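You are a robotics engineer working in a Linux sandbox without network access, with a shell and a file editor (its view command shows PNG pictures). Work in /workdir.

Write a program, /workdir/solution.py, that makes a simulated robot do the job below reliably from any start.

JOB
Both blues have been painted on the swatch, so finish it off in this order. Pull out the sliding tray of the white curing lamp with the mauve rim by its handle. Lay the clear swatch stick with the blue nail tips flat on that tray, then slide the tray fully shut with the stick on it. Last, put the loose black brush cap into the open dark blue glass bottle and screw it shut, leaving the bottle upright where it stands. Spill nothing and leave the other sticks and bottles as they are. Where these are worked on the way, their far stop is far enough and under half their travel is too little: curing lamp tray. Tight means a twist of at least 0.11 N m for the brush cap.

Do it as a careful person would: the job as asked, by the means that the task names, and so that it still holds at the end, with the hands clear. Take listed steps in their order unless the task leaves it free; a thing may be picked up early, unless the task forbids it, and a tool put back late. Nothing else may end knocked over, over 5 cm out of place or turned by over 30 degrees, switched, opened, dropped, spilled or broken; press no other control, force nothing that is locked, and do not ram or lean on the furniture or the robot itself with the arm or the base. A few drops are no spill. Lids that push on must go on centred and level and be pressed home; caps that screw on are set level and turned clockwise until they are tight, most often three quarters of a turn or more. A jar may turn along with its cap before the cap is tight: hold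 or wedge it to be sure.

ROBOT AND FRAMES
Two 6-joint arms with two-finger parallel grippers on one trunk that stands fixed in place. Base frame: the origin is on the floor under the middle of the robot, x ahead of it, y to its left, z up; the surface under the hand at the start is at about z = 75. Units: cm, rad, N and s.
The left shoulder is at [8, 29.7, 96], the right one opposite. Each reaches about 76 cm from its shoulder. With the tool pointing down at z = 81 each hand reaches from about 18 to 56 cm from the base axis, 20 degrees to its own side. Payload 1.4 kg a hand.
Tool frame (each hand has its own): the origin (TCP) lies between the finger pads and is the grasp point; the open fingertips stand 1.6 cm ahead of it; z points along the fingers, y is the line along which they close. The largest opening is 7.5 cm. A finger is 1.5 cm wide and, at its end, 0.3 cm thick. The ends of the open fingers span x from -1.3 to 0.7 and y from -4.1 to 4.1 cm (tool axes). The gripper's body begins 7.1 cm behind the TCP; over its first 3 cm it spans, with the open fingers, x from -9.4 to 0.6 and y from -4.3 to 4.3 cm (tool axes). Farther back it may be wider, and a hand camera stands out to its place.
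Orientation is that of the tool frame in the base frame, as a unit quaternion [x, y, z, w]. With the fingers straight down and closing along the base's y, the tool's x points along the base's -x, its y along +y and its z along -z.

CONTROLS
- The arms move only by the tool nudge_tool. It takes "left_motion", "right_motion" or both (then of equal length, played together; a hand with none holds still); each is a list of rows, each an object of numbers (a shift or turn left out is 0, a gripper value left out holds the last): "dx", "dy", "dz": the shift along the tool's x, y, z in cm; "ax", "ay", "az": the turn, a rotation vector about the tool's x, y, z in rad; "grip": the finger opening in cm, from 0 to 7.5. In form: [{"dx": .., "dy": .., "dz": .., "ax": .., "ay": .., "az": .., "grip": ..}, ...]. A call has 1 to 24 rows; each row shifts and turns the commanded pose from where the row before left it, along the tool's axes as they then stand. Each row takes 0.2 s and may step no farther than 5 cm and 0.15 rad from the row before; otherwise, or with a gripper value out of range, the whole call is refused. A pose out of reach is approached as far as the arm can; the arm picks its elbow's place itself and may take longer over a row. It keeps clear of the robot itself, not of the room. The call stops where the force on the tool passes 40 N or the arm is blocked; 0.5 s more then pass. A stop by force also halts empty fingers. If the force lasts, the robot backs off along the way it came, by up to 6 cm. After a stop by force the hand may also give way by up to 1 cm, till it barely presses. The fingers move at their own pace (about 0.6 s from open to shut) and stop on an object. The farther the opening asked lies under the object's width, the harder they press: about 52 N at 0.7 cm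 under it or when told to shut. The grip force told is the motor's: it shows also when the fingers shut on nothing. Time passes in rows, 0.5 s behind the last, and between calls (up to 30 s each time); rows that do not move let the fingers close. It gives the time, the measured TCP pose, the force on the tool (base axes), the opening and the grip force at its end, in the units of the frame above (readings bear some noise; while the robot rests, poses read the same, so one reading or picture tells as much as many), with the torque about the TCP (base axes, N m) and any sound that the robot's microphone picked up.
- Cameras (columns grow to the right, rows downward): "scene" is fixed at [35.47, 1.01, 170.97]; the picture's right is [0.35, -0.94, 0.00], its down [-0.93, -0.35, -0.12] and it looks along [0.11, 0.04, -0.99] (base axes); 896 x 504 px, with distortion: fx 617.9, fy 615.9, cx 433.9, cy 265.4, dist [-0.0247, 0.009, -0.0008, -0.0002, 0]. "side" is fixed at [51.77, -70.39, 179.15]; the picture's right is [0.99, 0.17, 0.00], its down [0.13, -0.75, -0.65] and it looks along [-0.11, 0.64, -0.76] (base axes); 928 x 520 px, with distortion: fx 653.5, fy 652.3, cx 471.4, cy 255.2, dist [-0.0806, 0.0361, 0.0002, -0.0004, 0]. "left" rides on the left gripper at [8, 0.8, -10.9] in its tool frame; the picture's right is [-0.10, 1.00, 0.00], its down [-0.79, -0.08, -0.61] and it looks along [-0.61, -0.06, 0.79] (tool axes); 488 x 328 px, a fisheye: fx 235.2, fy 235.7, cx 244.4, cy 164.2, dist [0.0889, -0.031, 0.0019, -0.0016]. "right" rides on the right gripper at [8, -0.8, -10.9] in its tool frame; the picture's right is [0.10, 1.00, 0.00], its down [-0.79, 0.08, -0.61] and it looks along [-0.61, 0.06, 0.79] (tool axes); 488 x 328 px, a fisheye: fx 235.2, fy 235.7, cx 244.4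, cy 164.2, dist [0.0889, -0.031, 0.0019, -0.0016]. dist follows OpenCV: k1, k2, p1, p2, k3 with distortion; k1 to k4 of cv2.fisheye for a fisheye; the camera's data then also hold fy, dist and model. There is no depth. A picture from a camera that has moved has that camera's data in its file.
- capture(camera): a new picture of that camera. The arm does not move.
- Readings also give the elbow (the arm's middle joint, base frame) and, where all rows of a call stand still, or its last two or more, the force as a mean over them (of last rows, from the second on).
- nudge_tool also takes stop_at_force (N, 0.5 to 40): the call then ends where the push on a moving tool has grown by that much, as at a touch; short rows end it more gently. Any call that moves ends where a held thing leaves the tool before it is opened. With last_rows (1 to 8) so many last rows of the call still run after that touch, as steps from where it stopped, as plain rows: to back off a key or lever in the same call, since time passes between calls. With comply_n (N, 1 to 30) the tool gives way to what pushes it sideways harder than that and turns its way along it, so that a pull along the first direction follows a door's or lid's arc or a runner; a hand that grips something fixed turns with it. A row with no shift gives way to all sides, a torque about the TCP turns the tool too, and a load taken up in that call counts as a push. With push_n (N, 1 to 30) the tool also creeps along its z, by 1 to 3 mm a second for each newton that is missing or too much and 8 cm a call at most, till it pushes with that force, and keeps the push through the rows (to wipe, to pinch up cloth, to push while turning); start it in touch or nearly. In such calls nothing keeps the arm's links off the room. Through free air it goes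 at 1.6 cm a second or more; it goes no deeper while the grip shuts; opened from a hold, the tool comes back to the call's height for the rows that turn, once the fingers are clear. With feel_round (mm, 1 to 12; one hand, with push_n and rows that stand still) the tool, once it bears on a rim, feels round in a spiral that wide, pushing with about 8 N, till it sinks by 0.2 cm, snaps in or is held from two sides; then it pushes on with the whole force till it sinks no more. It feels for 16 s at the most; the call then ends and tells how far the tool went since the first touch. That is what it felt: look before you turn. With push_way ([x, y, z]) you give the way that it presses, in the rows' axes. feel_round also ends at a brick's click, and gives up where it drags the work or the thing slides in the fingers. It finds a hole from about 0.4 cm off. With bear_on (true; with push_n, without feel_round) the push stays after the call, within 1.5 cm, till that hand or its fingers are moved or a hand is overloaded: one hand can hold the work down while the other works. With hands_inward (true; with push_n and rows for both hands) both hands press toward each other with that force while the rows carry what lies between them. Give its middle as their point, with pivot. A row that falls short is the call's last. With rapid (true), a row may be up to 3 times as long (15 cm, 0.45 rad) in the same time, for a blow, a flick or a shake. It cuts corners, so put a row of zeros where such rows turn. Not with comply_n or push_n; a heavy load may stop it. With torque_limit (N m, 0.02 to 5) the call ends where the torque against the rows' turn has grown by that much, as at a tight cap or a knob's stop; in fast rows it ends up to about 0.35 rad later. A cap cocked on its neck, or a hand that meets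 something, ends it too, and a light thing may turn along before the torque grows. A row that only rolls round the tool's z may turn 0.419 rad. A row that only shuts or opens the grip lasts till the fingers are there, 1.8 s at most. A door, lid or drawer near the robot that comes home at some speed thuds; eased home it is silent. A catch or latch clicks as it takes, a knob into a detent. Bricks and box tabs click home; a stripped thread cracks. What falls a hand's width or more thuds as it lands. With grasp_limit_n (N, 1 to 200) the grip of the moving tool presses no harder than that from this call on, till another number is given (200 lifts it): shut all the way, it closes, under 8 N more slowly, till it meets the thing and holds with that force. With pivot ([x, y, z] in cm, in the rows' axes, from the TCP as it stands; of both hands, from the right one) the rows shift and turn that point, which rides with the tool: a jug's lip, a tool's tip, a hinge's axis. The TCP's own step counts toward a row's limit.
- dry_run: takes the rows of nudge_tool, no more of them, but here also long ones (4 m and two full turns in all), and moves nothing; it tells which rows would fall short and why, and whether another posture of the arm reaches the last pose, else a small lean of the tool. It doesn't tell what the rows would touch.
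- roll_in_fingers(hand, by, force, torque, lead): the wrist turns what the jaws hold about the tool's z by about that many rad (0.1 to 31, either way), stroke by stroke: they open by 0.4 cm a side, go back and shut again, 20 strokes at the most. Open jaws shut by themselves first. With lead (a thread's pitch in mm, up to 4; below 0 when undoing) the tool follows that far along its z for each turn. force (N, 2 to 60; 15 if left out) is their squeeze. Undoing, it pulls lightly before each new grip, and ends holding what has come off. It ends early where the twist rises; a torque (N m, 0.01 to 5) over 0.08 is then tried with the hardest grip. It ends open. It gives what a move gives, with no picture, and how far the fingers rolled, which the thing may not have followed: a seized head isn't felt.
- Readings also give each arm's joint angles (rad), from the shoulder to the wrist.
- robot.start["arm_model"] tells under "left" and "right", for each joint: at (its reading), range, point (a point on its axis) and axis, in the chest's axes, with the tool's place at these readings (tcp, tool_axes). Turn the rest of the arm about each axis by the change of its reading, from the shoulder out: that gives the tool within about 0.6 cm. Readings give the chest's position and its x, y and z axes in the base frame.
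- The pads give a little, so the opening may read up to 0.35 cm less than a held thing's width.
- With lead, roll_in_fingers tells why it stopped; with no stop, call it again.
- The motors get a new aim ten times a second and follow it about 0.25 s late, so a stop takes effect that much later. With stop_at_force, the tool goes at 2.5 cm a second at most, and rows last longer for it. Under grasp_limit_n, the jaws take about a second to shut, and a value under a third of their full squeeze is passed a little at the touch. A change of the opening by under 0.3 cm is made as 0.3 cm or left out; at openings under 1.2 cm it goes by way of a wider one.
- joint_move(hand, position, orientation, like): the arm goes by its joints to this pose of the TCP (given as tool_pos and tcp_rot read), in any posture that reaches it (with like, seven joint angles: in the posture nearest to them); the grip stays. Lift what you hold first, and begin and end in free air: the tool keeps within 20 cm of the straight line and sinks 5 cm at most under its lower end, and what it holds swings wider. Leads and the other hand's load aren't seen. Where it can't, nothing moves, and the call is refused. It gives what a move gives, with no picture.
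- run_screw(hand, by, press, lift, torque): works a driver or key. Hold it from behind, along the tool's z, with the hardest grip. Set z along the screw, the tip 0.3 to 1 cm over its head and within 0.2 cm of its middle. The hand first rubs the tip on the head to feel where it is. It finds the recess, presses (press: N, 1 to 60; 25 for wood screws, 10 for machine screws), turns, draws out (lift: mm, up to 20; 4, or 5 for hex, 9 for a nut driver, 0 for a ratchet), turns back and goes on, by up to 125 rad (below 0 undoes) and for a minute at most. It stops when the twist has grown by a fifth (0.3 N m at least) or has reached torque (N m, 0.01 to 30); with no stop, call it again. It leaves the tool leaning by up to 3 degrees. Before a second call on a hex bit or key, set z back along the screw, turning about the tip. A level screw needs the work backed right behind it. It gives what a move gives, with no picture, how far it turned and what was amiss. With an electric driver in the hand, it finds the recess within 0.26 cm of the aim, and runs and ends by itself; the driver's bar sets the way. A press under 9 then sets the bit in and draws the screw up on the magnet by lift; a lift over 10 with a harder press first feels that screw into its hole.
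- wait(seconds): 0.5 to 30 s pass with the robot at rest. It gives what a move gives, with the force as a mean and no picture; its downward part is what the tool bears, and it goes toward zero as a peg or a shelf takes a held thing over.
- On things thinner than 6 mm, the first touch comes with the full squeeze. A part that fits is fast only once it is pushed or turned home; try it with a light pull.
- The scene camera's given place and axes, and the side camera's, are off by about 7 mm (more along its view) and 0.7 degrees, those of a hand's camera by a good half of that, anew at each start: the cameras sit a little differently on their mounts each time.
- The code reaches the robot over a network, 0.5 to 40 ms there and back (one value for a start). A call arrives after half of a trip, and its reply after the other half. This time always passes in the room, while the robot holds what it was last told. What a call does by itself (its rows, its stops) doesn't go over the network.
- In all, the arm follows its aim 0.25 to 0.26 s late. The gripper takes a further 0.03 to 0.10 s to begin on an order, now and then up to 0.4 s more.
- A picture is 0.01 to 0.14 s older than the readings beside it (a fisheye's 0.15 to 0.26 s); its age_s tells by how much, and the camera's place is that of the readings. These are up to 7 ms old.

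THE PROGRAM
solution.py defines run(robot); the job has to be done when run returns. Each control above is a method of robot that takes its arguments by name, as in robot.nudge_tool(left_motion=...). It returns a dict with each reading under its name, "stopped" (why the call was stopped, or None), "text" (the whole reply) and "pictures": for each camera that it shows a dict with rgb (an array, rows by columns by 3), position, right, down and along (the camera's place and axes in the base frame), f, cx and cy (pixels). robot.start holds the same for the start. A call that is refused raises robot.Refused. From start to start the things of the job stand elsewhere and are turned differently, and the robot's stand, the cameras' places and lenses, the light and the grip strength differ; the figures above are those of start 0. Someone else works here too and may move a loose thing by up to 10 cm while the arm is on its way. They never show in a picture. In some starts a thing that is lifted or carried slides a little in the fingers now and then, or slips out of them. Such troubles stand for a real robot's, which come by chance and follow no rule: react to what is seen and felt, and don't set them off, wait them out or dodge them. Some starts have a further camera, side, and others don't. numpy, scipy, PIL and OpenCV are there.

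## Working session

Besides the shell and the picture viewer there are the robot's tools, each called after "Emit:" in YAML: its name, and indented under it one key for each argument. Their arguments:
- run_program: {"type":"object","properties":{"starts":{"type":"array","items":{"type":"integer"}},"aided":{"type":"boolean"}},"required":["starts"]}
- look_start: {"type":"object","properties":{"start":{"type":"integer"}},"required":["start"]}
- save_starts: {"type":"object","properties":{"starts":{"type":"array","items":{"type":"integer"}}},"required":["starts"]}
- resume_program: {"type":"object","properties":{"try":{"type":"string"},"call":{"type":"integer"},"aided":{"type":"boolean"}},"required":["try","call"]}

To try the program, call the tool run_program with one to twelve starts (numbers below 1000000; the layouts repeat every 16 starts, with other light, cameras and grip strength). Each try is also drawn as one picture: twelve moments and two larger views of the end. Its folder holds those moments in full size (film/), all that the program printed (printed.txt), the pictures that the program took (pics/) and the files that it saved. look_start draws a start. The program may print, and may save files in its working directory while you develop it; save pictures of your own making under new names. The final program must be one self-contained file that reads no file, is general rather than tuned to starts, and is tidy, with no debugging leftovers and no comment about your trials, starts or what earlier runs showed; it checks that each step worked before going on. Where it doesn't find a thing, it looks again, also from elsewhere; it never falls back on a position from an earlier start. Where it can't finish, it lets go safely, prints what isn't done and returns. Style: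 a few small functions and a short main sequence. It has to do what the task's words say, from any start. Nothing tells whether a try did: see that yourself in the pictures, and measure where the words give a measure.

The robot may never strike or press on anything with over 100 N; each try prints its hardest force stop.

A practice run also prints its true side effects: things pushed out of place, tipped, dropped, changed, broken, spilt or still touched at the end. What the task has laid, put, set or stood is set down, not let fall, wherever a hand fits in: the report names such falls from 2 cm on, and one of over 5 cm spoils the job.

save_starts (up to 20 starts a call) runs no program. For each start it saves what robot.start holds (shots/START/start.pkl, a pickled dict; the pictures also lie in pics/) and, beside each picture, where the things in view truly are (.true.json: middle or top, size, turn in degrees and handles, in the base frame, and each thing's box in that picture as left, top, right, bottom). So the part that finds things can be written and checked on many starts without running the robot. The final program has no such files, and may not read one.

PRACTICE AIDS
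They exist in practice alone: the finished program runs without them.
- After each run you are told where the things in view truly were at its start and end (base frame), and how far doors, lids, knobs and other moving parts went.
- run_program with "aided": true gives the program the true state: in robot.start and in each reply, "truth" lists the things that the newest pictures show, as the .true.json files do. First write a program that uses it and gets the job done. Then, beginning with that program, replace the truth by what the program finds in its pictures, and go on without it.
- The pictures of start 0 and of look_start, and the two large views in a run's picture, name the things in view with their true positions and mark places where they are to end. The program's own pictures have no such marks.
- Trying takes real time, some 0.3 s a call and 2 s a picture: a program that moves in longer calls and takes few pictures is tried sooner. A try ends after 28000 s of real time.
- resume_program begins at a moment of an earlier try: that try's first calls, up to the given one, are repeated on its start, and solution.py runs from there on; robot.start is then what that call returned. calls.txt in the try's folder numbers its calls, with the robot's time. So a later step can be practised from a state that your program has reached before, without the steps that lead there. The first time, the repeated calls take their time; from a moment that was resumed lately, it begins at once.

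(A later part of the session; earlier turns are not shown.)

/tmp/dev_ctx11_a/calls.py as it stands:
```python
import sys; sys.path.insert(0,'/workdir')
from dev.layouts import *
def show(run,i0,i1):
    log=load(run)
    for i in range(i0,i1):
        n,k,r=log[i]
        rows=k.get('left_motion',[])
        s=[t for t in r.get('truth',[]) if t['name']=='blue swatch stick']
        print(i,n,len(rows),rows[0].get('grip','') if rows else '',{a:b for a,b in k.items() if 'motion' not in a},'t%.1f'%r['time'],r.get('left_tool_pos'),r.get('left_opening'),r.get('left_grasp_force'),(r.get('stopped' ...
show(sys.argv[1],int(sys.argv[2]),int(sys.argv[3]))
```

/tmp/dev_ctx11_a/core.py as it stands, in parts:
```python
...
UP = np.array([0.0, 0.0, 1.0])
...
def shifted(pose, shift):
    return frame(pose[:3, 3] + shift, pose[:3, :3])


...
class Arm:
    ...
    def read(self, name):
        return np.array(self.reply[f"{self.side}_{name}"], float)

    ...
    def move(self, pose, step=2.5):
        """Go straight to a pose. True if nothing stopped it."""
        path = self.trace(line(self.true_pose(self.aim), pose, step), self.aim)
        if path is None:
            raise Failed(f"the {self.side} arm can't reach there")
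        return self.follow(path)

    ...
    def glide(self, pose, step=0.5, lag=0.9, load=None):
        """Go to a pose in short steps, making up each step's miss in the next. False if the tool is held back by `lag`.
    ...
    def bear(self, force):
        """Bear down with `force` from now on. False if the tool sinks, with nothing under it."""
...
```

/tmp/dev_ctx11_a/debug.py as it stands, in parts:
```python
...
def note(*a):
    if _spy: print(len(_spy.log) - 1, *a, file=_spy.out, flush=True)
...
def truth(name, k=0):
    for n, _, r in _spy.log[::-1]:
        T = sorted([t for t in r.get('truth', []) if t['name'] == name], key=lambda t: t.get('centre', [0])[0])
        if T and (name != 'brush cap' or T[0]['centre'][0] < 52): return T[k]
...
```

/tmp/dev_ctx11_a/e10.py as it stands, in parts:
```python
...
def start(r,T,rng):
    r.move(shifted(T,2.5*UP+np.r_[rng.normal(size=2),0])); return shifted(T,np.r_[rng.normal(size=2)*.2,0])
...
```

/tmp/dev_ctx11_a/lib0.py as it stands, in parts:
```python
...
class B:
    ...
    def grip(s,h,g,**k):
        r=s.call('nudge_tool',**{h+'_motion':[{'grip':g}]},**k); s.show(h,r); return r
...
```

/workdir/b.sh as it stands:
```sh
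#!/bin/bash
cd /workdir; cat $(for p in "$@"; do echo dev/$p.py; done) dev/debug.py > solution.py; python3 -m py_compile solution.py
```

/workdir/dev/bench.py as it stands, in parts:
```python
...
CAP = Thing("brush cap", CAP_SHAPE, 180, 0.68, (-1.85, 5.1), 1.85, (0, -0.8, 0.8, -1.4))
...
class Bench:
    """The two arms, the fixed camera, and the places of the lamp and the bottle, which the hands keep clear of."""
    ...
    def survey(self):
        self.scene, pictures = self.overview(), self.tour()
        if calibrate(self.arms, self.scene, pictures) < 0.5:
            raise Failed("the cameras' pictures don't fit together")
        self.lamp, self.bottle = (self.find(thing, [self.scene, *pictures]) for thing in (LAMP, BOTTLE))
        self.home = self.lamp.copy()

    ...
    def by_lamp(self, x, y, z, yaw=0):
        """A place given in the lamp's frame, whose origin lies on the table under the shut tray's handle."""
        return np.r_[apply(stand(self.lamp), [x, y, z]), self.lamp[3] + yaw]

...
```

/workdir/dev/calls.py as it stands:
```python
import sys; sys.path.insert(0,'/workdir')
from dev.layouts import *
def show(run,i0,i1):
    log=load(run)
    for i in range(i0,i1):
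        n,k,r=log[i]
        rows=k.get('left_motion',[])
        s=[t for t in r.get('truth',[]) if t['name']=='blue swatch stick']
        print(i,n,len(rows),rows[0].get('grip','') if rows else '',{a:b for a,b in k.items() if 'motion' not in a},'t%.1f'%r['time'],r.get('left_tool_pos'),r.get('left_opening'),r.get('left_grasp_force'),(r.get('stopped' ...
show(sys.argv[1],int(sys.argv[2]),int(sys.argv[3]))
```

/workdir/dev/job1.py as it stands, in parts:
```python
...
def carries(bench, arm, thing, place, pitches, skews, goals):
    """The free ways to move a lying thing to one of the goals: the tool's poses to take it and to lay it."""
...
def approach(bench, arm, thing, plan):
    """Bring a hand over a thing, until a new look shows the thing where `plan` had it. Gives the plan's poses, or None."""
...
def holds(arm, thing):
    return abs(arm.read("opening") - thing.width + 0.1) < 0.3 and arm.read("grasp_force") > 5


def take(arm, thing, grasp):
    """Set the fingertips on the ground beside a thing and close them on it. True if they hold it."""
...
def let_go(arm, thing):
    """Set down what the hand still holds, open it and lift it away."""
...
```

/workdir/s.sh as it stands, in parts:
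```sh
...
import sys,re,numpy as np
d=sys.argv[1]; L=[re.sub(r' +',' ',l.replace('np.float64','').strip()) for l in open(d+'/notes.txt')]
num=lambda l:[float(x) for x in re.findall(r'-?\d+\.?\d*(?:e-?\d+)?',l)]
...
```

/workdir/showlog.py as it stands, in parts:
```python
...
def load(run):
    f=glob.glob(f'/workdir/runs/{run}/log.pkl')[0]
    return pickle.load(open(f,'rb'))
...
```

```bash
cd /workdir && cat > dev/shut.py <<'E'
import sys; sys.path.insert(0,'/workdir')
from dev.layouts import *
log=load(sys.argv[1])
for i in range(int(sys.argv[2]),int(sys.argv[3])):
    n,k,r=log[i]
    s=[t for t in r.get('truth',[]) if t['name']=='blue swatch stick']; t=[t for t in r.get('truth',[]) if t['name']=='curing lamp tray']
    print(i,n[:5],'L' if 'left_motion' in k else 'R' if 'right_motion' in k else '',len(k.get('left_motion',[])),'t%.1f'%r['time'],r.get('left_tool_pos'),r.get('left_force'),r.get('left_opening'),r.get('heard') or '',(s[0]['centre'],s[0]['yaw'],s[0]['tilt']) if s else '',(t[0]['now'],t[0]['handles'][0],t[0]['axis']) if t else '')
E
python3 dev/shut.py 045_start224 205 260; python3 dev/shut.py 045_start222 228 260
```

```text
205 wait  0 t293.9 [47.03, 13.09, 91.35] [4.6, -1.2, 0.2] 7.5  ([56.6, 15.2, 76.4], 116.0, 0) (11.92, [49.2, 14.8, 76.5], [-1.0, 0.0, 0.0])
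228 nudge R 0 t316.9 [49.36, 8.78, 78.04] [-1.2, 0.5, 2.2] 6.56  ([57.0, 11.8, 76.5], -49.0, 0) (12.39, [49.2, 9.4, 76.5], [-1.0, -0.01, 0.0])
229 nudge R 0 t317.6 [49.36, 8.78, 78.04] [-1.5, 0.5, 0.5] 6.56  ([57.0, 11.8, 76.5], -49.0, 0) (12.39, [49.2, 9.4, 76.5], [-1.0, -0.01, 0.0])
230 nudge R 0 t318.3 [49.36, 8.78, 78.04] [-1.5, 0.5, 1.9] 6.56  ([57.0, 11.8, 76.5], -49.0, 0) (12.39, [49.2, 9.4, 76.5], [-1.0, -0.01, 0.0])
231 nudge R 0 t319.0 [49.36, 8.78, 78.04] [-2.5, -0.4, 1.2] 6.56  ([57.0, 11.8, 76.5], -49.0, 0) (12.39, [49.2, 9.4, 76.5], [-1.0, -0.01, 0.0])
232 nudge L 1 t319.8 [49.33, 8.74, 77.96] [-0.8, -0.2, 4.3] 6.56  ([57.0, 11.8, 76.5], -49.0, 0) (12.39, [49.2, 9.4, 76.5], [-1.0, -0.01, 0.0])
233 nudge L 1 t320.5 [49.37, 8.79, 77.89] [-8.3, 3.7, 5.2] 6.56  ([57.0, 11.8, 76.4], -49.0, 0) (12.39, [49.3, 9.5, 76.4], [-1.0, 0.0, 0.0])
234 nudge L 1 t321.2 [50.24, 8.87, 77.84] [-3.4, 0.9, 5.1] 6.56  ([57.8, 11.8, 76.4], -49.0, 0) (11.55, [50.1, 9.5, 76.4], [-1.0, 0.0, -0.01])
235 nudge L 1 t321.9 [50.93, 8.87, 77.73] [-9.6, 4.5, 5.6] 6.56  ([58.5, 11.8, 76.3], -49.0, 1) (10.86, [50.8, 9.5, 76.3], [-1.0, 0.0, -0.02])
236 nudge L 1 t322.6 [51.69, 8.91, 77.76] [-7.2, 0.8, 5.4] 6.56  ([59.3, 11.8, 76.4], -49.0, 1) (10.09, [51.5, 9.5, 76.3], [-1.0, 0.0, -0.02])
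237 nudge L 1 t323.3 [52.51, 8.94, 77.99] [-8.2, 2.6, 5.2] 6.56  ([60.1, 11.8, 76.5], -49.0, 0) (9.3, [52.3, 9.5, 76.5], [-1.0, 0.0, 0.0])
238 nudge L 1 t324.1 [53.28, 8.95, 77.97] [-8.2, 2.0, 4.9] 6.56  ([60.8, 11.8, 76.5], -49.0, 0) (8.55, [53.1, 9.5, 76.5], [-1.0, 0.0, 0.0])
239 nudge L 1 t324.8 [54.07, 8.95, 77.97] [-8.3, 2.8, 5.3] 6.56  ([61.7, 11.8, 76.5], -49.0, 0) (7.74, [53.9, 9.5, 76.5], [-1.0, 0.0, 0.0])
240 nudge L 1 t325.5 [54.67, 8.98, 78.01] [-8.6, 3.0, 3.4] 6.56  ([62.2, 11.8, 76.5], -49.0, 0) (7.16, [54.5, 9.5, 76.5], [-1.0, 0.0, 0.0])
241 nudge L 1 t326.2 [55.43, 9.02, 77.98] [-8.1, 3.0, 5.1] 6.56  ([63.0, 11.8, 76.5], -49.0, 0) (6.4, [55.3, 9.5, 76.5], [-1.0, 0.0, 0.0])
242 nudge L 1 t326.9 [56.06, 9.02, 78.05] [-0.8, -1.9, 3.4] 6.56  ([63.6, 11.8, 76.5], -49.0, 0) (5.8, [55.8, 9.5, 76.5], [-1.0, 0.0, 0.0])
243 nudge L 1 t327.7 [56.78, 9.03, 77.98] [-7.5, 2.5, 4.4] 6.56  ([64.3, 11.8, 76.5], -49.0, 0) (5.05, [56.6, 9.5, 76.5], [-1.0, 0.0, 0.0])
244 nudge L 1 t328.4 [57.48, 9.07, 78.01] [-9.1, 3.0, 5.0] 6.56  ([65.0, 11.8, 76.5], -49.0, 0) (4.36, [57.3, 9.5, 76.5], [-1.0, 0.0, 0.0])
245 nudge L 1 t329.1 [58.14, 9.11, 78.02] [-7.0, 3.5, 3.7] 6.56  ([65.7, 11.8, 76.5], -49.0, 0) (3.71, [57.9, 9.5, 76.5], [-1.0, 0.0, 0.0])
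246 nudge L 1 t329.8 [58.9, 9.1, 78.01] [-6.9, 1.1, 4.8] 6.56  ([66.4, 11.8, 76.5], -49.0, 0) (2.95, [58.7, 9.5, 76.5], [-1.0, 0.0, 0.0])
247 nudge L 1 t330.5 [59.46, 9.12, 78.02] [-8.7, 3.6, 4.8] 6.56  ([67.0, 11.8, 76.5], -49.0, 0) (2.37, [59.3, 9.5, 76.5], [-1.0, 0.0, 0.0])
248 nudge L 1 t331.4 [60.27, 9.15, 78.01] [-12.8, 3.0, 5.1] 6.56  ([67.8, 11.8, 76.5], -49.0, 0) (1.59, [60.1, 9.5, 76.5], [-1.0, 0.0, 0.0])
249 nudge L 1 t332.2 [60.49, 9.15, 78.05] [-8.3, 2.6, 4.6] 6.56  ([68.0, 11.8, 76.5], -49.0, 0) (1.38, [60.3, 9.5, 76.5], [-1.0, 0.0, 0.0])
250 nudge L 1 t332.9 [60.78, 9.17, 78.02] [-12.5, 3.5, 4.2] 6.56  ([68.3, 11.8, 76.5], -49.0, 0) (1.08, [60.6, 9.5, 76.5], [-1.0, 0.0, 0.0])
251 nudge L 1 t333.6 [60.98, 9.16, 78.04] [-8.3, 1.9, 4.6] 6.56  ([68.5, 11.8, 76.5], -49.0, 0) (0.89, [60.8, 9.5, 76.5], [-1.0, 0.0, 0.0])
252 nudge L 1 t334.3 [61.23, 9.16, 78.04] [-7.9, 2.9, 4.0] 6.56  ([68.7, 11.8, 76.5], -49.0, 0) (0.64, [61.0, 9.5, 76.5], [-1.0, 0.0, 0.0])
253 nudge L 1 t335.1 [61.65, 9.19, 78.05] [-7.6, 1.9, 4.6] 6.56  ([69.2, 11.8, 76.5], -49.0, 0) (0.21, [61.4, 9.5, 76.5], [-1.0, 0.0, 0.0])
254 nudge L 1 t335.8 [61.87, 9.16, 78.03] [-10.3, 3.9, 5.2] 6.56 thud ([69.4, 11.8, 76.5], -49.0, 0) (-0.0, [61.6, 9.5, 76.5], [-1.0, 0.0, 0.0])
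255 nudge L 1 t336.5 [61.89, 9.18, 78.02] [-13.9, 3.6, 5.7] 6.56  ([69.4, 11.8, 76.5], -49.0, 0) (-0.0, [61.7, 9.5, 76.5], [-1.0, 0.0, 0.0])
256 nudge L 1 t337.2 [61.92, 9.23, 78.04] [-10.3, 2.5, 4.6] 6.56  ([69.4, 11.8, 76.5], -49.0, 0) (-0.0, [61.7, 9.5, 76.5], [-1.0, 0.0, 0.0])Traceback (most recent call last):
  File "/workdir/dev/shut.py", line 7, in <module>
    print(i,n[:5],'L' if 'left_motion' in k else 'R' if 'right_motion' in k else '',len(k.get('left_motion',[])),'t%.1f'%r['time'],r.get('left_tool_pos'),r.get('left_force'),r.get('left_opening'),r.get('heard') or '',(s[0]['centre'],s[0]['yaw'],s[0]['tilt']) if s else '',(t[0]['now'],t[0]['handles'][0],t[0]['axis']) if t else '')
                                                                                                                         ~^^^^^^^^
KeyError: 'time'
Traceback (most recent call last):
  File "/workdir/dev/shut.py", line 7, in <module>
    print(i,n[:5],'L' if 'left_motion' in k else 'R' if 'right_motion' in k else '',len(k.get('left_motion',[])),'t%.1f'%r['time'],r.get('left_tool_pos'),r.get('left_force'),r.get('left_opening'),r.get('heard') or '',(s[0]['centre'],s[0]['yaw'],s[0]['tilt']) if s else '',(t[0]['now'],t[0]['handles'][0],t[0]['axis']) if t else '')
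                                                                                                                         ~^^^^^^^^
KeyError: 'time'
```

```bash
cd /workdir && sed -i "s/    n,k,r=log\[i\]/    n,k,r=log[i]\n    if 'time' not in r: continue/" dev/shut.py && python3 dev/shut.py 045_start222 186 216 | cut -c1-170; echo; python3 dev/shut.py 045_start224 205 260 | cut -c1-170 | awk 'NR<14 || NR%3==0'
```

```text
186 nudge L 1 t268.2 [55.84, 12.63, 79.31] [0.3, -0.2, 1.0] 1.14  ([58.5, 9.8, 76.9], -49.0, 3) (12.4, [49.3, 9.5, 76.5], [-1.0, 0.0, 0.0])
187 nudge L 3 t269.4 [55.99, 12.59, 78.94] [-0.9, 0.5, 1.9] 1.14  ([58.7, 9.8, 76.6], -49.0, 2) (12.4, [49.3, 9.5, 76.5], [-1.0, 0.0, 0.0])
188 nudge L 3 t270.5 [56.05, 12.56, 78.63] [-1.3, 0.8, 2.5] 1.14  ([58.8, 9.7, 76.5], -49.0, 1) (12.4, [49.3, 9.5, 76.5], [-1.0, 0.0, 0.0])
189 nudge L 3 t271.6 [56.37, 12.46, 78.62] [-0.7, 0.0, 3.9] 1.14  ([59.1, 9.6, 76.5], -49.0, 1) (12.4, [49.3, 9.5, 76.5], [-1.0, 0.0, 0.0])
190 nudge L 1 t272.5 [56.43, 12.5, 78.63] [-3.8, 0.6, 2.6] 2.75  ([59.0, 9.5, 76.5], -49.0, 0) (12.41, [49.2, 9.4, 76.5], [-1.0, -0.01, 0.0])
191 nudge L 2 t273.4 [56.03, 12.5, 81.03] [3.6, 0.2, -3.7] 2.75  ([59.0, 9.5, 76.4], -49.0, 0) (12.41, [49.2, 9.4, 76.5], [-1.0, -0.01, 0.0])
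192 nudge L 4 t274.8 [55.97, 12.41, 89.33] [3.4, 0.0, -2.5] 2.75  ([59.0, 9.5, 76.4], -49.0, 0) (12.41, [49.2, 9.4, 76.5], [-1.0, -0.01, 0.0])
193 nudge L 1 t275.9 [55.95, 12.37, 89.47] [-0.5, -0.3, -1.3] 7.48  ([59.0, 9.5, 76.4], -49.0, 0) (12.41, [49.2, 9.4, 76.5], [-1.0, -0.01, 0.0])
194 nudge L 10 t278.4 [49.44, 10.39, 92.25] [5.2, -2.1, 0.2] 7.48  ([59.0, 9.5, 76.4], -49.0, 0) (12.41, [49.2, 9.4, 76.5], [-1.0, -0.01, 0.0])
195 nudge L 1 t279.1 [49.44, 10.38, 92.24] [4.8, -1.8, 0.1] 7.48  ([59.0, 9.5, 76.4], -49.0, 0) (12.41, [49.2, 9.4, 76.5], [-1.0, -0.01, 0.0])
196 wait  0 t280.4 [49.43, 10.37, 92.24] [5.9, -2.1, 1.7] 7.48  ([59.0, 9.5, 76.4], -49.0, 0) (12.41, [49.2, 9.4, 76.5], [-1.0, -0.01, 0.0])
198 nudge L 6 t282.3 [58.9, 8.86, 92.14] [-9.3, 3.2, -1.7] 7.48  ([59.0, 9.5, 76.4], -49.0, 0) (12.41, [49.2, 9.4, 76.5], [-1.0, -0.01, 0.0])
199 nudge L 1 t283.0 [58.91, 8.86, 92.16] [-6.4, 1.6, -0.9] 7.48  ([59.0, 9.5, 76.4], -49.0, 0) (12.41, [49.2, 9.4, 76.5], [-1.0, -0.01, 0.0])
200 wait  0 t284.2 [58.91, 8.86, 92.16] [-5.7, 2.1, -0.9] 7.48  ([59.0, 9.5, 76.4], -49.0, 0) (12.41, [49.2, 9.4, 76.5], [-1.0, -0.01, 0.0])
202 nudge L 10 t287.6 [46.51, 8.3, 91.84] [5.8, -2.4, 0.1] 7.48  ([59.0, 9.5, 76.4], -49.0, 0) (12.41, [49.2, 9.4, 76.5], [-1.0, -0.01, 0.0])
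203 nudge L 1 t288.3 [46.51, 8.3, 91.82] [3.7, -1.6, 0.0] 7.48  ([59.0, 9.5, 76.4], -49.0, 0) (12.41, [49.2, 9.4, 76.5], [-1.0, -0.01, 0.0])
204 wait  0 t289.5 [46.5, 8.3, 91.82] [4.6, -1.4, 0.4] 7.48  ([59.0, 9.5, 76.4], -49.0, 0) (12.41, [49.2, 9.4, 76.5], [-1.0, -0.01, 0.0])
206 nudge L 4 t291.2 [44.64, 8.53, 89.22] [3.9, -1.3, -0.1] 7.48  ([59.0, 9.5, 76.4], -49.0, 0) (12.41, [49.2, 9.4, 76.5], [-1.0, -0.01, 0.0])
207 nudge L 4 t292.5 [44.45, 8.59, 79.52] [-2.2, 2.0, 3.5] 7.48  ([59.0, 9.5, 76.4], -49.0, 0) (12.41, [49.2, 9.4, 76.5], [-1.0, -0.01, 0.0])
208 nudge L 1 t293.2 [45.12, 8.63, 79.21] [-5.9, 4.2, 2.7] 7.48  ([59.0, 9.5, 76.4], -49.0, 0) (12.41, [49.2, 9.4, 76.5], [-1.0, -0.01, 0.0])
209 nudge L 1 t293.9 [45.54, 8.48, 79.1] [-3.9, 1.4, 1.9] 7.48  ([59.0, 9.5, 76.4], -49.0, 0) (12.41, [49.2, 9.4, 76.5], [-1.0, -0.01, 0.0])
210 nudge L 1 t294.6 [45.93, 8.66, 78.96] [-2.7, 2.3, 1.9] 7.48  ([59.0, 9.5, 76.4], -49.0, 0) (12.41, [49.2, 9.4, 76.5], [-1.0, -0.01, 0.0])
211 nudge L 1 t295.4 [46.3, 8.51, 78.69] [-4.8, 2.7, 1.3] 7.48  ([59.0, 9.5, 76.4], -49.0, 0) (12.41, [49.2, 9.4, 76.5], [-1.0, -0.01, 0.0])
212 nudge L 1 t296.1 [46.76, 8.67, 78.6] [-4.0, 2.3, 1.5] 7.48  ([57.0, 11.7, 76.4], -49.0, 0) (12.41, [49.2, 9.4, 76.5], [-1.0, -0.01, 0.0])
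213 nudge L 1 t296.8 [47.06, 8.64, 78.59] [-2.1, 1.4, 1.3] 7.48  ([57.0, 11.7, 76.4], -49.0, 0) (12.41, [49.2, 9.4, 76.5], [-1.0, -0.01, 0.0])
214 nudge L 1 t297.5 [47.63, 8.6, 78.42] [-5.3, 3.9, 1.6] 7.48  ([57.0, 11.7, 76.4], -49.0, 0) (12.41, [49.2, 9.4, 76.5], [-1.0, -0.01, 0.0])
215 nudge L 1 t298.2 [47.91, 8.6, 78.23] [-3.0, 1.9, 1.6] 7.48  ([57.0, 11.7, 76.4], -49.0, 0) (12.41, [49.2, 9.4, 76.5], [-1.0, -0.01, 0.0])

205 wait  0 t293.9 [47.03, 13.09, 91.35] [4.6, -1.2, 0.2] 7.5  ([56.6, 15.2, 76.4], 116.0, 0) (11.92, [49.2, 14.8, 76.5], [-1.0, 0.0, 0.0])
207 nudge L 4 t295.7 [44.33, 13.97, 89.28] [4.6, -2.2, -0.1] 7.5  ([56.6, 15.2, 76.4], 116.0, 0) (11.92, [49.2, 14.8, 76.5], [-1.0, 0.0, 0.0])
208 nudge L 4 t297.0 [44.25, 13.68, 79.65] [2.8, -0.5, 2.0] 7.5  ([56.6, 15.2, 76.4], 116.0, 0) (11.92, [49.2, 14.8, 76.5], [-1.0, 0.0, 0.0])
209 nudge L 1 t297.8 [44.8, 13.92, 79.75] [-1.9, -0.3, 2.3] 7.5  ([56.6, 15.2, 76.4], 116.0, 0) (11.92, [49.2, 14.8, 76.5], [-1.0, 0.0, 0.0])
210 nudge L 1 t298.5 [45.02, 14.04, 79.44] [-3.6, 0.3, 2.0] 7.5  ([56.6, 15.2, 76.4], 116.0, 0) (11.92, [49.2, 14.8, 76.5], [-1.0, 0.0, 0.0])
211 nudge L 1 t299.3 [45.65, 13.98, 79.45] [-5.8, 1.5, 2.6] 7.5  ([56.6, 15.2, 76.4], 116.0, 0) (11.92, [49.2, 14.8, 76.5], [-1.0, 0.0, 0.0])
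212 nudge L 1 t300.2 [45.84, 14.09, 79.17] [-4.6, 2.4, 1.8] 7.5  ([56.6, 15.2, 76.4], 116.0, 0) (11.92, [49.2, 14.8, 76.5], [-1.0, 0.0, 0.0])
213 nudge L 1 t301.0 [46.59, 13.95, 79.11] [-2.3, 2.0, 3.6] 7.5  ([56.6, 15.2, 76.4], 116.0, 0) (11.92, [49.2, 14.8, 76.5], [-1.0, 0.0, 0.0])
214 nudge L 1 t301.7 [46.74, 14.04, 78.9] [-3.9, 0.1, -0.1] 7.5  ([56.6, 15.2, 76.4], 116.0, 0) (11.92, [49.2, 14.8, 76.5], [-1.0, 0.0, 0.0])
215 nudge L 1 t302.5 [47.1, 13.99, 78.84] [-3.7, 1.2, 1.6] 7.5  ([56.6, 15.2, 76.4], 116.0, 0) (11.92, [49.2, 14.8, 76.5], [-1.0, 0.0, 0.0])
216 nudge L 1 t303.2 [47.55, 13.95, 78.74] [-4.0, 0.6, 1.4] 7.5  ([59.9, 14.4, 76.4], 116.0, 0) (11.92, [49.2, 14.8, 76.5], [-1.0, 0.0, 0.0])
217 nudge L 1 t304.0 [47.97, 13.95, 78.62] [-3.0, 1.3, 0.8] 7.5  ([62.8, 13.8, 76.4], 117.0, 0) (11.92, [49.2, 14.8, 76.5], [-1.0, 0.0, 0.0])
218 nudge L 1 t304.8 [48.4, 14.14, 78.5] [-3.3, 1.7, 2.1] 7.5  ([62.8, 13.8, 76.4], 117.0, 0) (11.92, [49.2, 14.8, 76.5], [-1.0, 0.0, 0.0])
220 nudge L 1 t306.7 [48.91, 14.02, 78.51] [-1.4, -0.7, 1.3] 6.53  ([62.8, 13.8, 76.5], 117.0, 0) (11.92, [49.2, 14.8, 76.5], [-1.0, 0.0, 0.0])
223 nudge R 0 t317.3 [48.92, 14.03, 78.51] [-1.0, 0.5, 2.4] 6.53  ([62.8, 13.8, 76.5], 117.0, 0) (11.91, [49.2, 14.8, 76.5], [-1.0, 0.0, 0.0])
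226 nudge R 0 t319.6 [48.92, 14.03, 78.51] [-0.8, -0.9, 2.1] 6.53  ([62.8, 13.8, 76.5], 117.0, 0) (11.9, [49.2, 14.8, 76.5], [-1.0, 0.0, 0.0])
229 nudge R 0 t321.9 [48.92, 14.03, 78.51] [-1.8, -0.3, 1.8] 6.53  ([62.8, 13.8, 76.5], 117.0, 0) (11.9, [49.2, 14.8, 76.5], [-1.0, 0.0, 0.0])
232 nudge L 1 t324.1 [48.9, 14.04, 78.47] [1.0, -1.3, 1.5] 6.53  ([62.8, 13.8, 76.5], 117.0, 0) (11.9, [49.2, 14.8, 76.5], [-1.0, 0.0, 0.0])
235 nudge L 1 t326.4 [50.48, 14.14, 77.79] [-9.6, 2.8, 5.5] 6.53  ([64.2, 13.8, 76.4], 116.0, 3) (10.44, [50.6, 14.8, 75.8], [-1.0, 0.01, -0.05])
238 nudge L 1 t328.7 [53.0, 14.2, 78.42] [-9.3, 1.2, 6.6] 6.53  ([66.8, 13.7, 76.5], 116.0, 0) (7.93, [53.2, 14.8, 76.5], [-1.0, 0.01, 0.0])
241 nudge L 1 t331.1 [55.07, 14.18, 78.4] [-13.4, 1.6, 6.8] 6.53  ([68.8, 13.7, 76.5], 116.0, 0) (5.94, [55.2, 14.8, 76.5], [-1.0, 0.01, 0.0])
244 nudge L 1 t333.3 [57.15, 14.22, 78.45] [-11.9, 2.3, 5.5] 6.53  ([70.9, 13.7, 76.5], 116.0, 0) (3.9, [57.3, 14.8, 76.5], [-1.0, 0.01, 0.0])
247 nudge L 1 t335.6 [59.16, 14.23, 78.49] [-13.6, 1.5, 4.3] 6.53  ([72.8, 13.7, 76.5], 116.0, 0) (1.93, [59.2, 14.8, 76.5], [-1.0, 0.01, 0.0])
250 nudge L 1 t337.9 [60.2, 14.24, 78.51] [-10.7, 1.5, 4.6] 6.53  ([73.9, 13.7, 76.5], 116.0, 0) (0.89, [60.3, 14.8, 76.5], [-1.0, 0.01, 0.0])
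253 nudge L 1 t340.1 [61.02, 14.24, 78.51] [-11.3, 0.3, 4.4] 6.53 thud ([74.7, 13.7, 76.5], 116.0, 0) (0.09, [61.1, 14.8, 76.5], [-1.0, 0.01, 0.0])
257 nudge L 4 t343.1 [61.39, 14.35, 78.62] [-3.2, 0.9, -1.0] 6.53  ([75.1, 13.7, 76.5], 116.0, 0) (0.0, [61.5, 14.9, 76.5], [-1.0, 0.02, 0.0])
```

```bash
cd /workdir && cat > dev/rcalls.py <<'E'
import sys; sys.path.insert(0,'/workdir')
from dev.layouts import *
log=load(sys.argv[1])
for i in range(int(sys.argv[2]),int(sys.argv[3])):
    n,k,r=log[i]
    if 'time' not in r: continue
    s=sorted([t for t in r.get('truth',[]) if t['name']=='brush cap'],key=lambda t:t['centre'][0])
    rows=k.get('right_motion',[])
    print(i,n[:5],len(rows),rows[0].get('grip','') if rows else '','t%.1f'%r['time'],r.get('right_tool_pos'),yp(module_pose(r)) if 0 else '',r.get('right_force'),r.get('right_opening'),r.get('right_grasp_force'),(r.get('stopped') or '')[:50],r.get('heard') or '',(s[0]['centre'],s[0]['yaw'],s[0]['tilt']) if s else '')
E
python3 dev/rcalls.py 045_start221 300 318 | cut -c1-200; echo; python3 dev/rcalls.py 045_start233 302 320| cut -c1-200; echo; python3 dev/calls.py 045_start222 152 159 | cut -c1-220; echo;  python3 dev/calls.py 045_start223 176 186 | cut -c1-220
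```

```text
301 nudge 1 3.45 t376.6 [39.46, -14.94, 88.13]  [-1.8, -1.1, 0.3] 3.45 0.1   ([41.7, -15.2, 75.9], -90.0, 91)
302 nudge 4  t377.9 [39.38, -14.9, 79.2]  [-1.6, -0.4, 1.9] 3.45 0.1   ([41.7, -15.2, 75.9], -90.0, 91)
303 nudge 1  t378.6 [39.63, -15.0, 78.71]  [-1.7, 0.9, 0.8] 3.45 0.1   ([41.7, -15.2, 75.9], -90.0, 91)
304 nudge 1  t379.3 [39.84, -14.89, 78.39]  [0.0, 0.1, 2.7] 3.45 0.0   ([41.7, -15.2, 75.9], -90.0, 91)
305 nudge 1  t380.0 [39.81, -15.02, 77.93]  [0.2, 0.0, 0.3] 3.45 0.0   ([41.7, -15.2, 75.9], -90.0, 91)
306 nudge 1  t380.7 [39.83, -14.78, 77.49]  [-0.5, -0.5, 1.0] 3.45 0.1   ([41.7, -15.2, 75.9], -90.0, 91)
307 nudge 3  t381.8 [39.84, -14.79, 76.93]  [0.8, -0.4, 2.4] 3.45 0.1   ([41.7, -15.2, 75.9], -90.0, 91)
308 nudge 1  t382.6 [39.8, -14.89, 76.76]  [0.1, 0.5, 4.9] 3.45 0.0   ([41.7, -15.2, 75.9], -90.0, 91)
309 nudge 1 1.52 t383.5 [39.8, -14.9, 76.75]  [-1.3, 0.0, 4.3] 1.77 17.4   ([41.7, -14.6, 75.9], -68.0, 91)
310 nudge 1  t384.2 [39.82, -14.91, 76.78]  [-1.5, 0.4, 2.5] 1.77 17.9   ([41.7, -14.6, 75.9], -68.0, 91)
311 nudge 2  t385.5 [40.08, -14.8, 79.32]  [2.0, 0.9, -2.0] 1.52 0.1 stopped in row 2 (right hand): the held thing left  ([43.6, -14.2, 75.9], -57.0, 91)
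312 nudge 1 3.45 t386.2 [40.06, -14.8, 79.29]  [-0.1, -0.1, -0.9] 3.42 0.1   ([43.6, -14.2, 75.9], -57.0, 91)
313 nudge 2  t387.1 [39.93, -14.89, 81.84]  [-0.4, 0.2, -3.2] 3.42 0.0   ([43.6, -14.2, 75.9], -57.0, 91)
314 nudge 3  t388.2 [39.7, -15.02, 87.86]  [-0.8, -0.2, -1.5] 3.42 0.0   ([43.6, -14.2, 75.9], -57.0, 91)
315 nudge 1 7.5 t389.7 [39.67, -15.0, 88.06]  [0.2, -0.5, -2.2] 7.47 0.1   ([43.6, -14.2, 75.9], -57.0, 91)
316 nudge 13  t392.8 [28.01, -42.62, 99.55]  [2.6, 0.9, 0.8] 7.47 0.1   ([43.6, -14.2, 75.9], -57.0, 91)
317 nudge 1  t393.5 [28.0, -42.61, 99.55]  [0.5, 0.0, -0.8] 7.47 0.1   ([43.6, -14.2, 75.9], -57.0, 91)

303 nudge 1 3.45 t380.2 [34.23, -13.82, 88.63]  [0.9, -0.8, 2.2] 3.46 0.0   ([36.7, -15.2, 75.9], -90.0, 91)
304 nudge 4  t381.5 [34.24, -13.93, 79.79]  [0.5, 0.3, 2.1] 3.46 0.0   ([36.7, -15.2, 75.9], -90.0, 91)
305 nudge 1  t382.2 [34.24, -13.82, 79.37]  [0.8, 0.6, 0.9] 3.46 0.1   ([36.7, -15.2, 75.9], -90.0, 91)
306 nudge 1  t383.0 [34.25, -13.99, 78.84]  [-1.7, -0.8, 1.0] 3.46 0.1   ([36.7, -15.2, 75.9], -90.0, 91)
307 nudge 1  t383.7 [34.37, -13.9, 78.44]  [-1.8, -0.2, 2.6] 3.46 0.1   ([36.7, -15.2, 75.9], -90.0, 91)
308 nudge 1  t384.4 [34.75, -13.61, 78.31]  [-0.2, -0.3, 2.0] 3.46 0.1   ([36.7, -15.2, 75.9], -90.0, 91)
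309 nudge 3  t385.6 [34.77, -13.53, 77.69]  [0.8, 1.1, 0.6] 3.46 0.0   ([36.7, -15.2, 75.9], -90.0, 91)
310 nudge 1  t386.3 [34.47, -13.68, 77.4]  [-1.2, -0.7, 2.7] 3.46 0.0   ([36.7, -15.2, 75.9], -90.0, 91)
311 nudge 1 1.52 t387.2 [34.49, -13.65, 77.42]  [0.6, 1.2, 2.7] 1.78 15.5   ([36.7, -15.2, 75.9], -90.0, 91)
312 nudge 1  t387.9 [34.5, -13.63, 77.45]  [-1.1, -1.5, 1.0] 1.76 15.0   ([36.7, -15.2, 75.9], -90.0, 91)
313 nudge 2  t389.0 [35.04, -13.42, 80.37]  [-0.9, -1.2, -2.4] 1.51 0.1 stopped in row 2 (right hand): the held thing left  ([39.2, -15.6, 75.9], -93.0, 91)
314 nudge 1 3.45 t389.9 [35.03, -13.43, 80.32]  [0.2, -0.2, 0.8] 3.4 0.1   ([39.2, -15.5, 75.9], -93.0, 91)
315 nudge 2  t390.9 [34.67, -13.61, 82.85]  [0.5, -0.3, -2.5] 3.4 0.0   ([39.2, -15.5, 75.9], -93.0, 91)
316 nudge 3  t392.0 [35.02, -13.58, 88.49]  [-0.5, -0.8, -2.7] 3.4 0.0   ([39.2, -15.5, 75.9], -93.0, 91)
317 nudge 1 7.5 t392.9 [35.04, -13.62, 88.53]  [0.4, 0.5, -1.9] 7.48 0.2   ([39.2, -15.5, 75.9], -93.0, 91)
318 nudge 15  t396.4 [28.38, -43.82, 99.99]  [1.6, 0.9, -0.9] 7.48 0.0   ([39.2, -15.5, 75.9], -93.0, 91)
319 nudge 1  t397.1 [28.39, -43.82, 99.99]  [0.9, 0.8, -2.1] 7.48 0.1   ([39.2, -15.5, 75.9], -93.0, 91)

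152 nudge_tool 1  {} t222.9 [29.04, 10.4, 77.09] 2.84 0.0  None ([27.3, 14.4, 75.2], 125.0, 0)
153 nudge_tool 3  {} t224.0 [29.07, 10.35, 76.59] 2.82 0.1  None ([27.3, 14.4, 75.2], 125.0, 0)
154 nudge_tool 1  {} t224.8 [29.1, 10.3, 76.55] 2.82 0.1  None ([27.3, 14.4, 75.2], 125.0, 0)
155 nudge_tool 1 0.8699999999999999 {'grasp_limit_n': 200} t225.9 [29.0, 10.2, 76.55] 1.14 22.6  None ([27.1, 14.4, 75.2], 125.0, 0)
156 nudge_tool 24  {} t231.3 [34.6, 25.7, 76.94] 0.7 0.0 stopped in row 24 (left hand): the held thing left the tool; None ([35.2, 18.8, 75.2], -85.0, 0)
157 nudge_tool 1 2.8 {'grasp_limit_n': 200} t232.2 [34.72, 25.65, 76.97] 2.82 0.0  None ([35.2, 18.8, 75.2], -85.0, 0)
158 nudge_tool 2  {} t233.2 [34.56, 25.64, 79.84] 2.82 0.1  None ([35.2, 18.8, 75.2], -85.0, 0)

176 nudge_tool 1  {} t246.9 [40.32, 0.65, 76.84] 2.81 0.0  None ([40.8, 0.0, 75.2], 154.0, 0)
177 nudge_tool 3  {} t248.1 [40.3, 0.73, 76.46] 2.81 0.1  None ([40.8, 0.0, 75.2], 154.0, 0)
178 nudge_tool 1  {} t248.8 [40.15, 0.63, 76.44] 2.81 0.1  None ([40.8, 0.0, 75.2], 154.0, 0)
179 nudge_tool 1 0.8699999999999999 {'grasp_limit_n': 200} t249.8 [40.23, 0.59, 76.41] 1.03 9.9  None ([40.8, 0.0, 75.2], 154.0, 0)
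180 nudge_tool 1  {} t250.5 [40.38, 0.53, 76.52] 1.03 10.7  None ([41.0, 0.0, 75.3], 154.0, 0)
181 nudge_tool 3  {} t251.7 [40.54, 0.43, 80.09] 1.03 10.0  None ([41.1, -0.1, 78.8], 154.0, 1)
182 nudge_tool 14  {} t255.4 [53.38, 10.37, 79.9] 0.84 0.1 stopped in row 14 (left hand): the held thing left the tool; None ([52.8, 9.0, 76.4], 135.0, 0)
183 nudge_tool 1 2.8 {'grasp_limit_n': 200} t256.4 [53.37, 10.34, 79.9] 2.81 0.1  None ([52.8, 9.0, 76.4], 135.0, 0)
184 nudge_tool 2  {} t257.3 [53.3, 10.41, 83.22] 2.81 0.0  None ([52.8, 9.0, 76.4], 135.0, 0)
185 nudge_tool 3  {} t258.4 [53.33, 10.35, 88.37] 2.81 0.1  None ([52.8, 9.0, 76.4], 135.0, 0)
```

```bash
cd /workdir && for r in 045_start233 045_start221; do awk '$1>=295 && $1<=316' runs/$r/notes.txt | sed 's/np.float64//g; s/\([0-9]\.[0-9][0-9][0-9]\)[0-9]*/\1/g; s/  */ /g' | cut -c1-170; python3 - $r <<'P'
import sys; sys.path.insert(0,'/workdir')
from dev.layouts import *
from scipy.spatial.transform import Rotation as R
log=load(sys.argv[1])
for i in range(303,313):
    r=log[i][2]
    if 'right_tcp_rot' in r:
        T=np.eye(4); T[:3,:3]=R.from_quat(r['right_tcp_rot']).as_matrix(); print(i,yp(T),r['right_tool_pos'],[ (t['centre'],t['tilt']) for t in r['truth'] if t['name']=='blue polish bottle'])
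P
done; grep -h "took\|STOP" runs/04[125]_*/notes.txt | grep -B1 STOP | cut -c1-100
```

```text
297 find brush cap (0.805, array([ 34.63, -14.46, 75. , -0.5 ]))
302 approach brush cap 0.827 [ 34.67 -14.46 75. -0.5 ] [ 34.63 -14.46 75. -0.5 ]
305 glide [-1.04 0.04 -0.83] [0.8 0.6 0.9]
306 glide [-1.14 -1.22 -0.95] [-1.7 -0.8 1. ]
307 glide [ 0.24 -0.65 -0. ] [-1.8 -0.2 2.6]
308 glide [4.21 1.98 3.07] [-0.2 -0.3 2. ]
310 bear [0.15 0.13 0.11] [ 0.21 -0.4 -0.29] [-1.2 -0.7 2.7] [0.06 0.07 0.03] [0.31 0.21 0.46]
310 touch [ 0.16 0.13 -0.09] [-1.2 -0.7 2.7]
311 took 1.78 15.5 [ 0.18 0.16 -0.07]
312 bear [0.18 0.17 0.15] [ 0.32 -0.53 -0.29] [-1.1 -1.5 1. ] [0.01 0.02 0.03] [0.02 0.08 0.2 ]
313 STOP nudge_tool stopped in row 2 (right hand): the held thing left the tool; the commanded pose is now the measured one
313 
303 -3/18 [34.23, -13.82, 88.63] [([35.9, -10.5, 77.6], 0)]
304 -3/18 [34.24, -13.93, 79.79] [([35.9, -10.5, 77.6], 0)]
305 -3/18 [34.24, -13.82, 79.37] [([35.9, -10.5, 77.6], 0)]
306 -2/18 [34.25, -13.99, 78.84] [([35.9, -10.5, 77.6], 0)]
307 -3/18 [34.37, -13.9, 78.44] [([35.9, -10.5, 77.6], 0)]
308 -3/19 [34.75, -13.61, 78.31] [([35.9, -10.5, 77.6], 0)]
309 -3/19 [34.77, -13.53, 77.69] [([35.9, -10.5, 77.6], 0)]
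310 -3/19 [34.47, -13.68, 77.4] [([35.9, -10.5, 77.6], 0)]
311 -3/19 [34.49, -13.65, 77.42] [([35.9, -10.5, 77.6], 0)]
312 -3/19 [34.5, -13.63, 77.45] [([35.9, -10.5, 77.6], 0)]
295 find brush cap (0.783, array([ 39.76, -15.17, 75. , -1. ]))
300 approach brush cap 0.747 [ 39.84 -15.17 75. -1. ] [ 39.76 -15.17 75. -1. ]
303 glide [-0.93 -0.28 -1.16] [-1.7 0.9 0.8]
304 glide [1.1 1.15 0.58] [0. 0.1 2.7]
305 glide [ 1.08 -0.97 1.07] [0.2 0. 0.3]
306 glide [1.23 1.45 1.59] [-0.5 -0.5 1. ]
308 bear [0.08 0.03 0.14] [ 0.43 -0. -0.07] [0.1 0.5 4.9] [-0.14 0.04 -0.05] [0.54 0.1 0.82]
308 touch [ 0.08 0.04 -0.06] [0.1 0.5 4.9]
309 took 1.77 17.4 [ 0.08 0.03 -0.07]
310 bear [0.1 0.01 0.16] [ 0.43 0. -0.07] [-1.5 0.4 2.5] [-0.04 -0.06 -0.02] [ 0.17 -0.09 0.45]
311 STOP nudge_tool stopped in row 2 (right hand): the held thing left the tool; the commanded pose is now the measured one
311 
315 find brush cap (0.68, None)
303 17/15 [39.63, -15.0, 78.71] [([37.5, -18.3, 77.6], 0)]
304 16/15 [39.84, -14.89, 78.39] [([37.5, -18.3, 77.6], 0)]
305 16/15 [39.81, -15.02, 77.93] [([37.5, -18.3, 77.6], 0)]
306 17/15 [39.83, -14.78, 77.49] [([37.5, -18.3, 77.6], 0)]
307 17/15 [39.84, -14.79, 76.93] [([37.5, -18.3, 77.6], 0)]
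308 16/15 [39.8, -14.89, 76.76] [([37.5, -18.3, 77.6], 0)]
309 16/15 [39.8, -14.9, 76.75] [([37.5, -18.3, 77.6], 0)]
310 16/15 [39.82, -14.91, 76.78] [([37.5, -18.3, 77.6], 0)]
311 16/15 [40.08, -14.8, 79.32] [([37.5, -18.3, 77.6], 0)]
312 16/15 [40.06, -14.8, 79.29] [([37.5, -18.3, 77.6], 0)]
180 took 0.96 29.9 [-0.03 -0.09  0.16]
183 STOP nudge_tool stopped in row 19 (left hand): the held thing left the tool; the commanded pose 
--
154 took 1.04 9.4 [ 0.01 -0.14 -0.01]
155 STOP nudge_tool stopped in row 7 (left hand): the held thing left the tool; the commanded pose i
--
182 took 1.01 9.1 [-0.05 -0.06  0.04]
184 STOP nudge_tool stopped in row 3 (left hand): the held thing left the tool; the commanded pose i
--
309 took 1.77 17.4 [ 0.08  0.03 -0.07]
311 STOP nudge_tool stopped in row 2 (right hand): the held thing left the tool; the commanded pose 
--
155 took 1.14 22.6 [-0.02 -0.22  0.06]
156 STOP nudge_tool stopped in row 24 (left hand): the held thing left the tool; the commanded pose 
--
179 took 1.03 9.9 [ 0.06 -0.12  0.13]
182 STOP nudge_tool stopped in row 14 (left hand): the held thing left the tool; the commanded pose 
--
311 took 1.78 15.5 [ 0.18  0.16 -0.07]
313 STOP nudge_tool stopped in row 2 (right hand): the held thing left the tool; the commanded pose 
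```

```bash
cd /workdir && (./s.sh 037; ./s.sh 038; ./s.sh 039; ./s.sh 041; ./s.sh 042) 2>/dev/null | python3 -c "
import sys,re
for l in sys.stdin:
    w=l.split(); print(w[0],w[1],[x for x in w if x.startswith(('took1.6','took1.7','took1.8','took1.5','STOP'))])
"
```

```text
037_start102 L6 ['STOP102:stopped', 'took1.76']
037_start104 L8 ['took1.78', 'took1.75']
037_start106 L10 ['STOP215:left', 'took1.74']
037_start109 L13 ['took1.79', 'took1.77']
037_start111 L15 ['STOP187:left', 'took1.78', 'took1.75']
037_start112 L0 ['took1.73']
037_start113 L1 ['took1.77']
037_start114 L2 ['STOP99:stopped', 'STOP225:left', 'took1.75']
038_start101 L5 ['STOP152:left']
038_start102 L6 ['took1.76']
038_start108 L12 ['STOP75:left', 'took1.76']
038_start110 L14 ['took1.78']
038_start111 L15 ['took1.78', 'took1.71']
038_start114 L2 ['STOP158:left', 'STOP190:stopped', 'STOP221:left', 'STOP253:left', 'STOP284:left', 'STOP315:left', 'STOP347:left', 'STOP422:left', 'STOP513:left', 'took1.78']
038_start115 L3 ['took1.77']
038_start37 L5 ['took1.76']
039_start101 L5 ['STOP391:left']
039_start106 L10 ['STOP199:left', 'STOP255:left', 'STOP308:left', 'STOP389:left']
039_start111 L15 ['STOP152:left', 'STOP263:left', 'STOP373:left']
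039_start114 L2 ['STOP182:left']
041_start200 L8 []
041_start201 L9 ['took1.78', 'took1.72']
041_start202 L10 ['took1.75']
041_start203 L11 ['took1.77', 'took1.70']
041_start204 L12 ['took1.74']
041_start205 L13 ['STOP183:left', 'took1.78', 'took1.68']
041_start206 L14 ['took1.73']
041_start207 L15 ['took1.77', 'took1.74']
042_start200 L8 ['STOP155:left', 'took1.78', 'took1.74']
042_start208 L0 ['took1.74']
042_start209 L1 ['took1.74']
042_start210 L2 ['took1.74']
042_start211 L3 ['took1.75']
042_start212 L4 ['took1.75']
042_start213 L5 ['took1.74']
042_start214 L6 ['STOP184:left']
042_start215 L7 ['took1.74']
```

```bash
cd /workdir && cat > dev/e19.py <<'E'


def run(robot):
    bench = Bench(robot); bench.survey(); arm = bench.right
    rng = np.random.default_rng(int(robot.start['left_tool_pos'][0] * 100))
    for n in range(12):
        firm = (n + FIRST) % 2
        goals = [bench.by_lamp(rng.uniform(-24, -14), rng.uniform(-40, -10), 0, rng.uniform(-40, 40)) for _ in range(20)]
        goals = [g for g in goals if np.hypot(*(g - bench.bottle)[:2]) > 9]
        try:
            poses = approach(bench, arm, CAP, lambda p: next(carries(bench, arm, CAP, p, (20, 13, -10, -22, -33, 35), (0, 20, -20), goals), None))
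            if not poses: note('HOLD no plan'); continue
            rec = []
            def state(tag):
                s = truth('brush cap')
                rec.append('%s:%.2f/%.0f/%.1f/%d' % (tag, arm.read('opening'), arm.read('grasp_force'), s['centre'][2] - 75, s['tilt']))
                return holds(arm, CAP)
            ok = take(arm, CAP, poses[0])
            if ok and firm: arm.grip(0, 30)
            state('took')
            if ok:
                ok = arm.bear(0) and arm.move(shifted(poses[0], 2 * UP), 1.2); ok = state('up') and ok
                if ok: ok = arm.move(shifted(poses[1], 2 * UP), 1.2); ok = state('over') and ok
                if ok: arm.glide(shifted(poses[1], 0.6 * UP)); ok = state('down')
                note('HOLD', 'firm' if firm else 'soft', 'kept' if ok else 'LOST', *rec)
            else: note('HOLD', 'missed', *rec)
            let_go(arm, CAP)
        except Failed as e: note('FAILED', e)
FIRST = 1
E
./b.sh core calib see bench job1 e19
```

```text
(no output)
```

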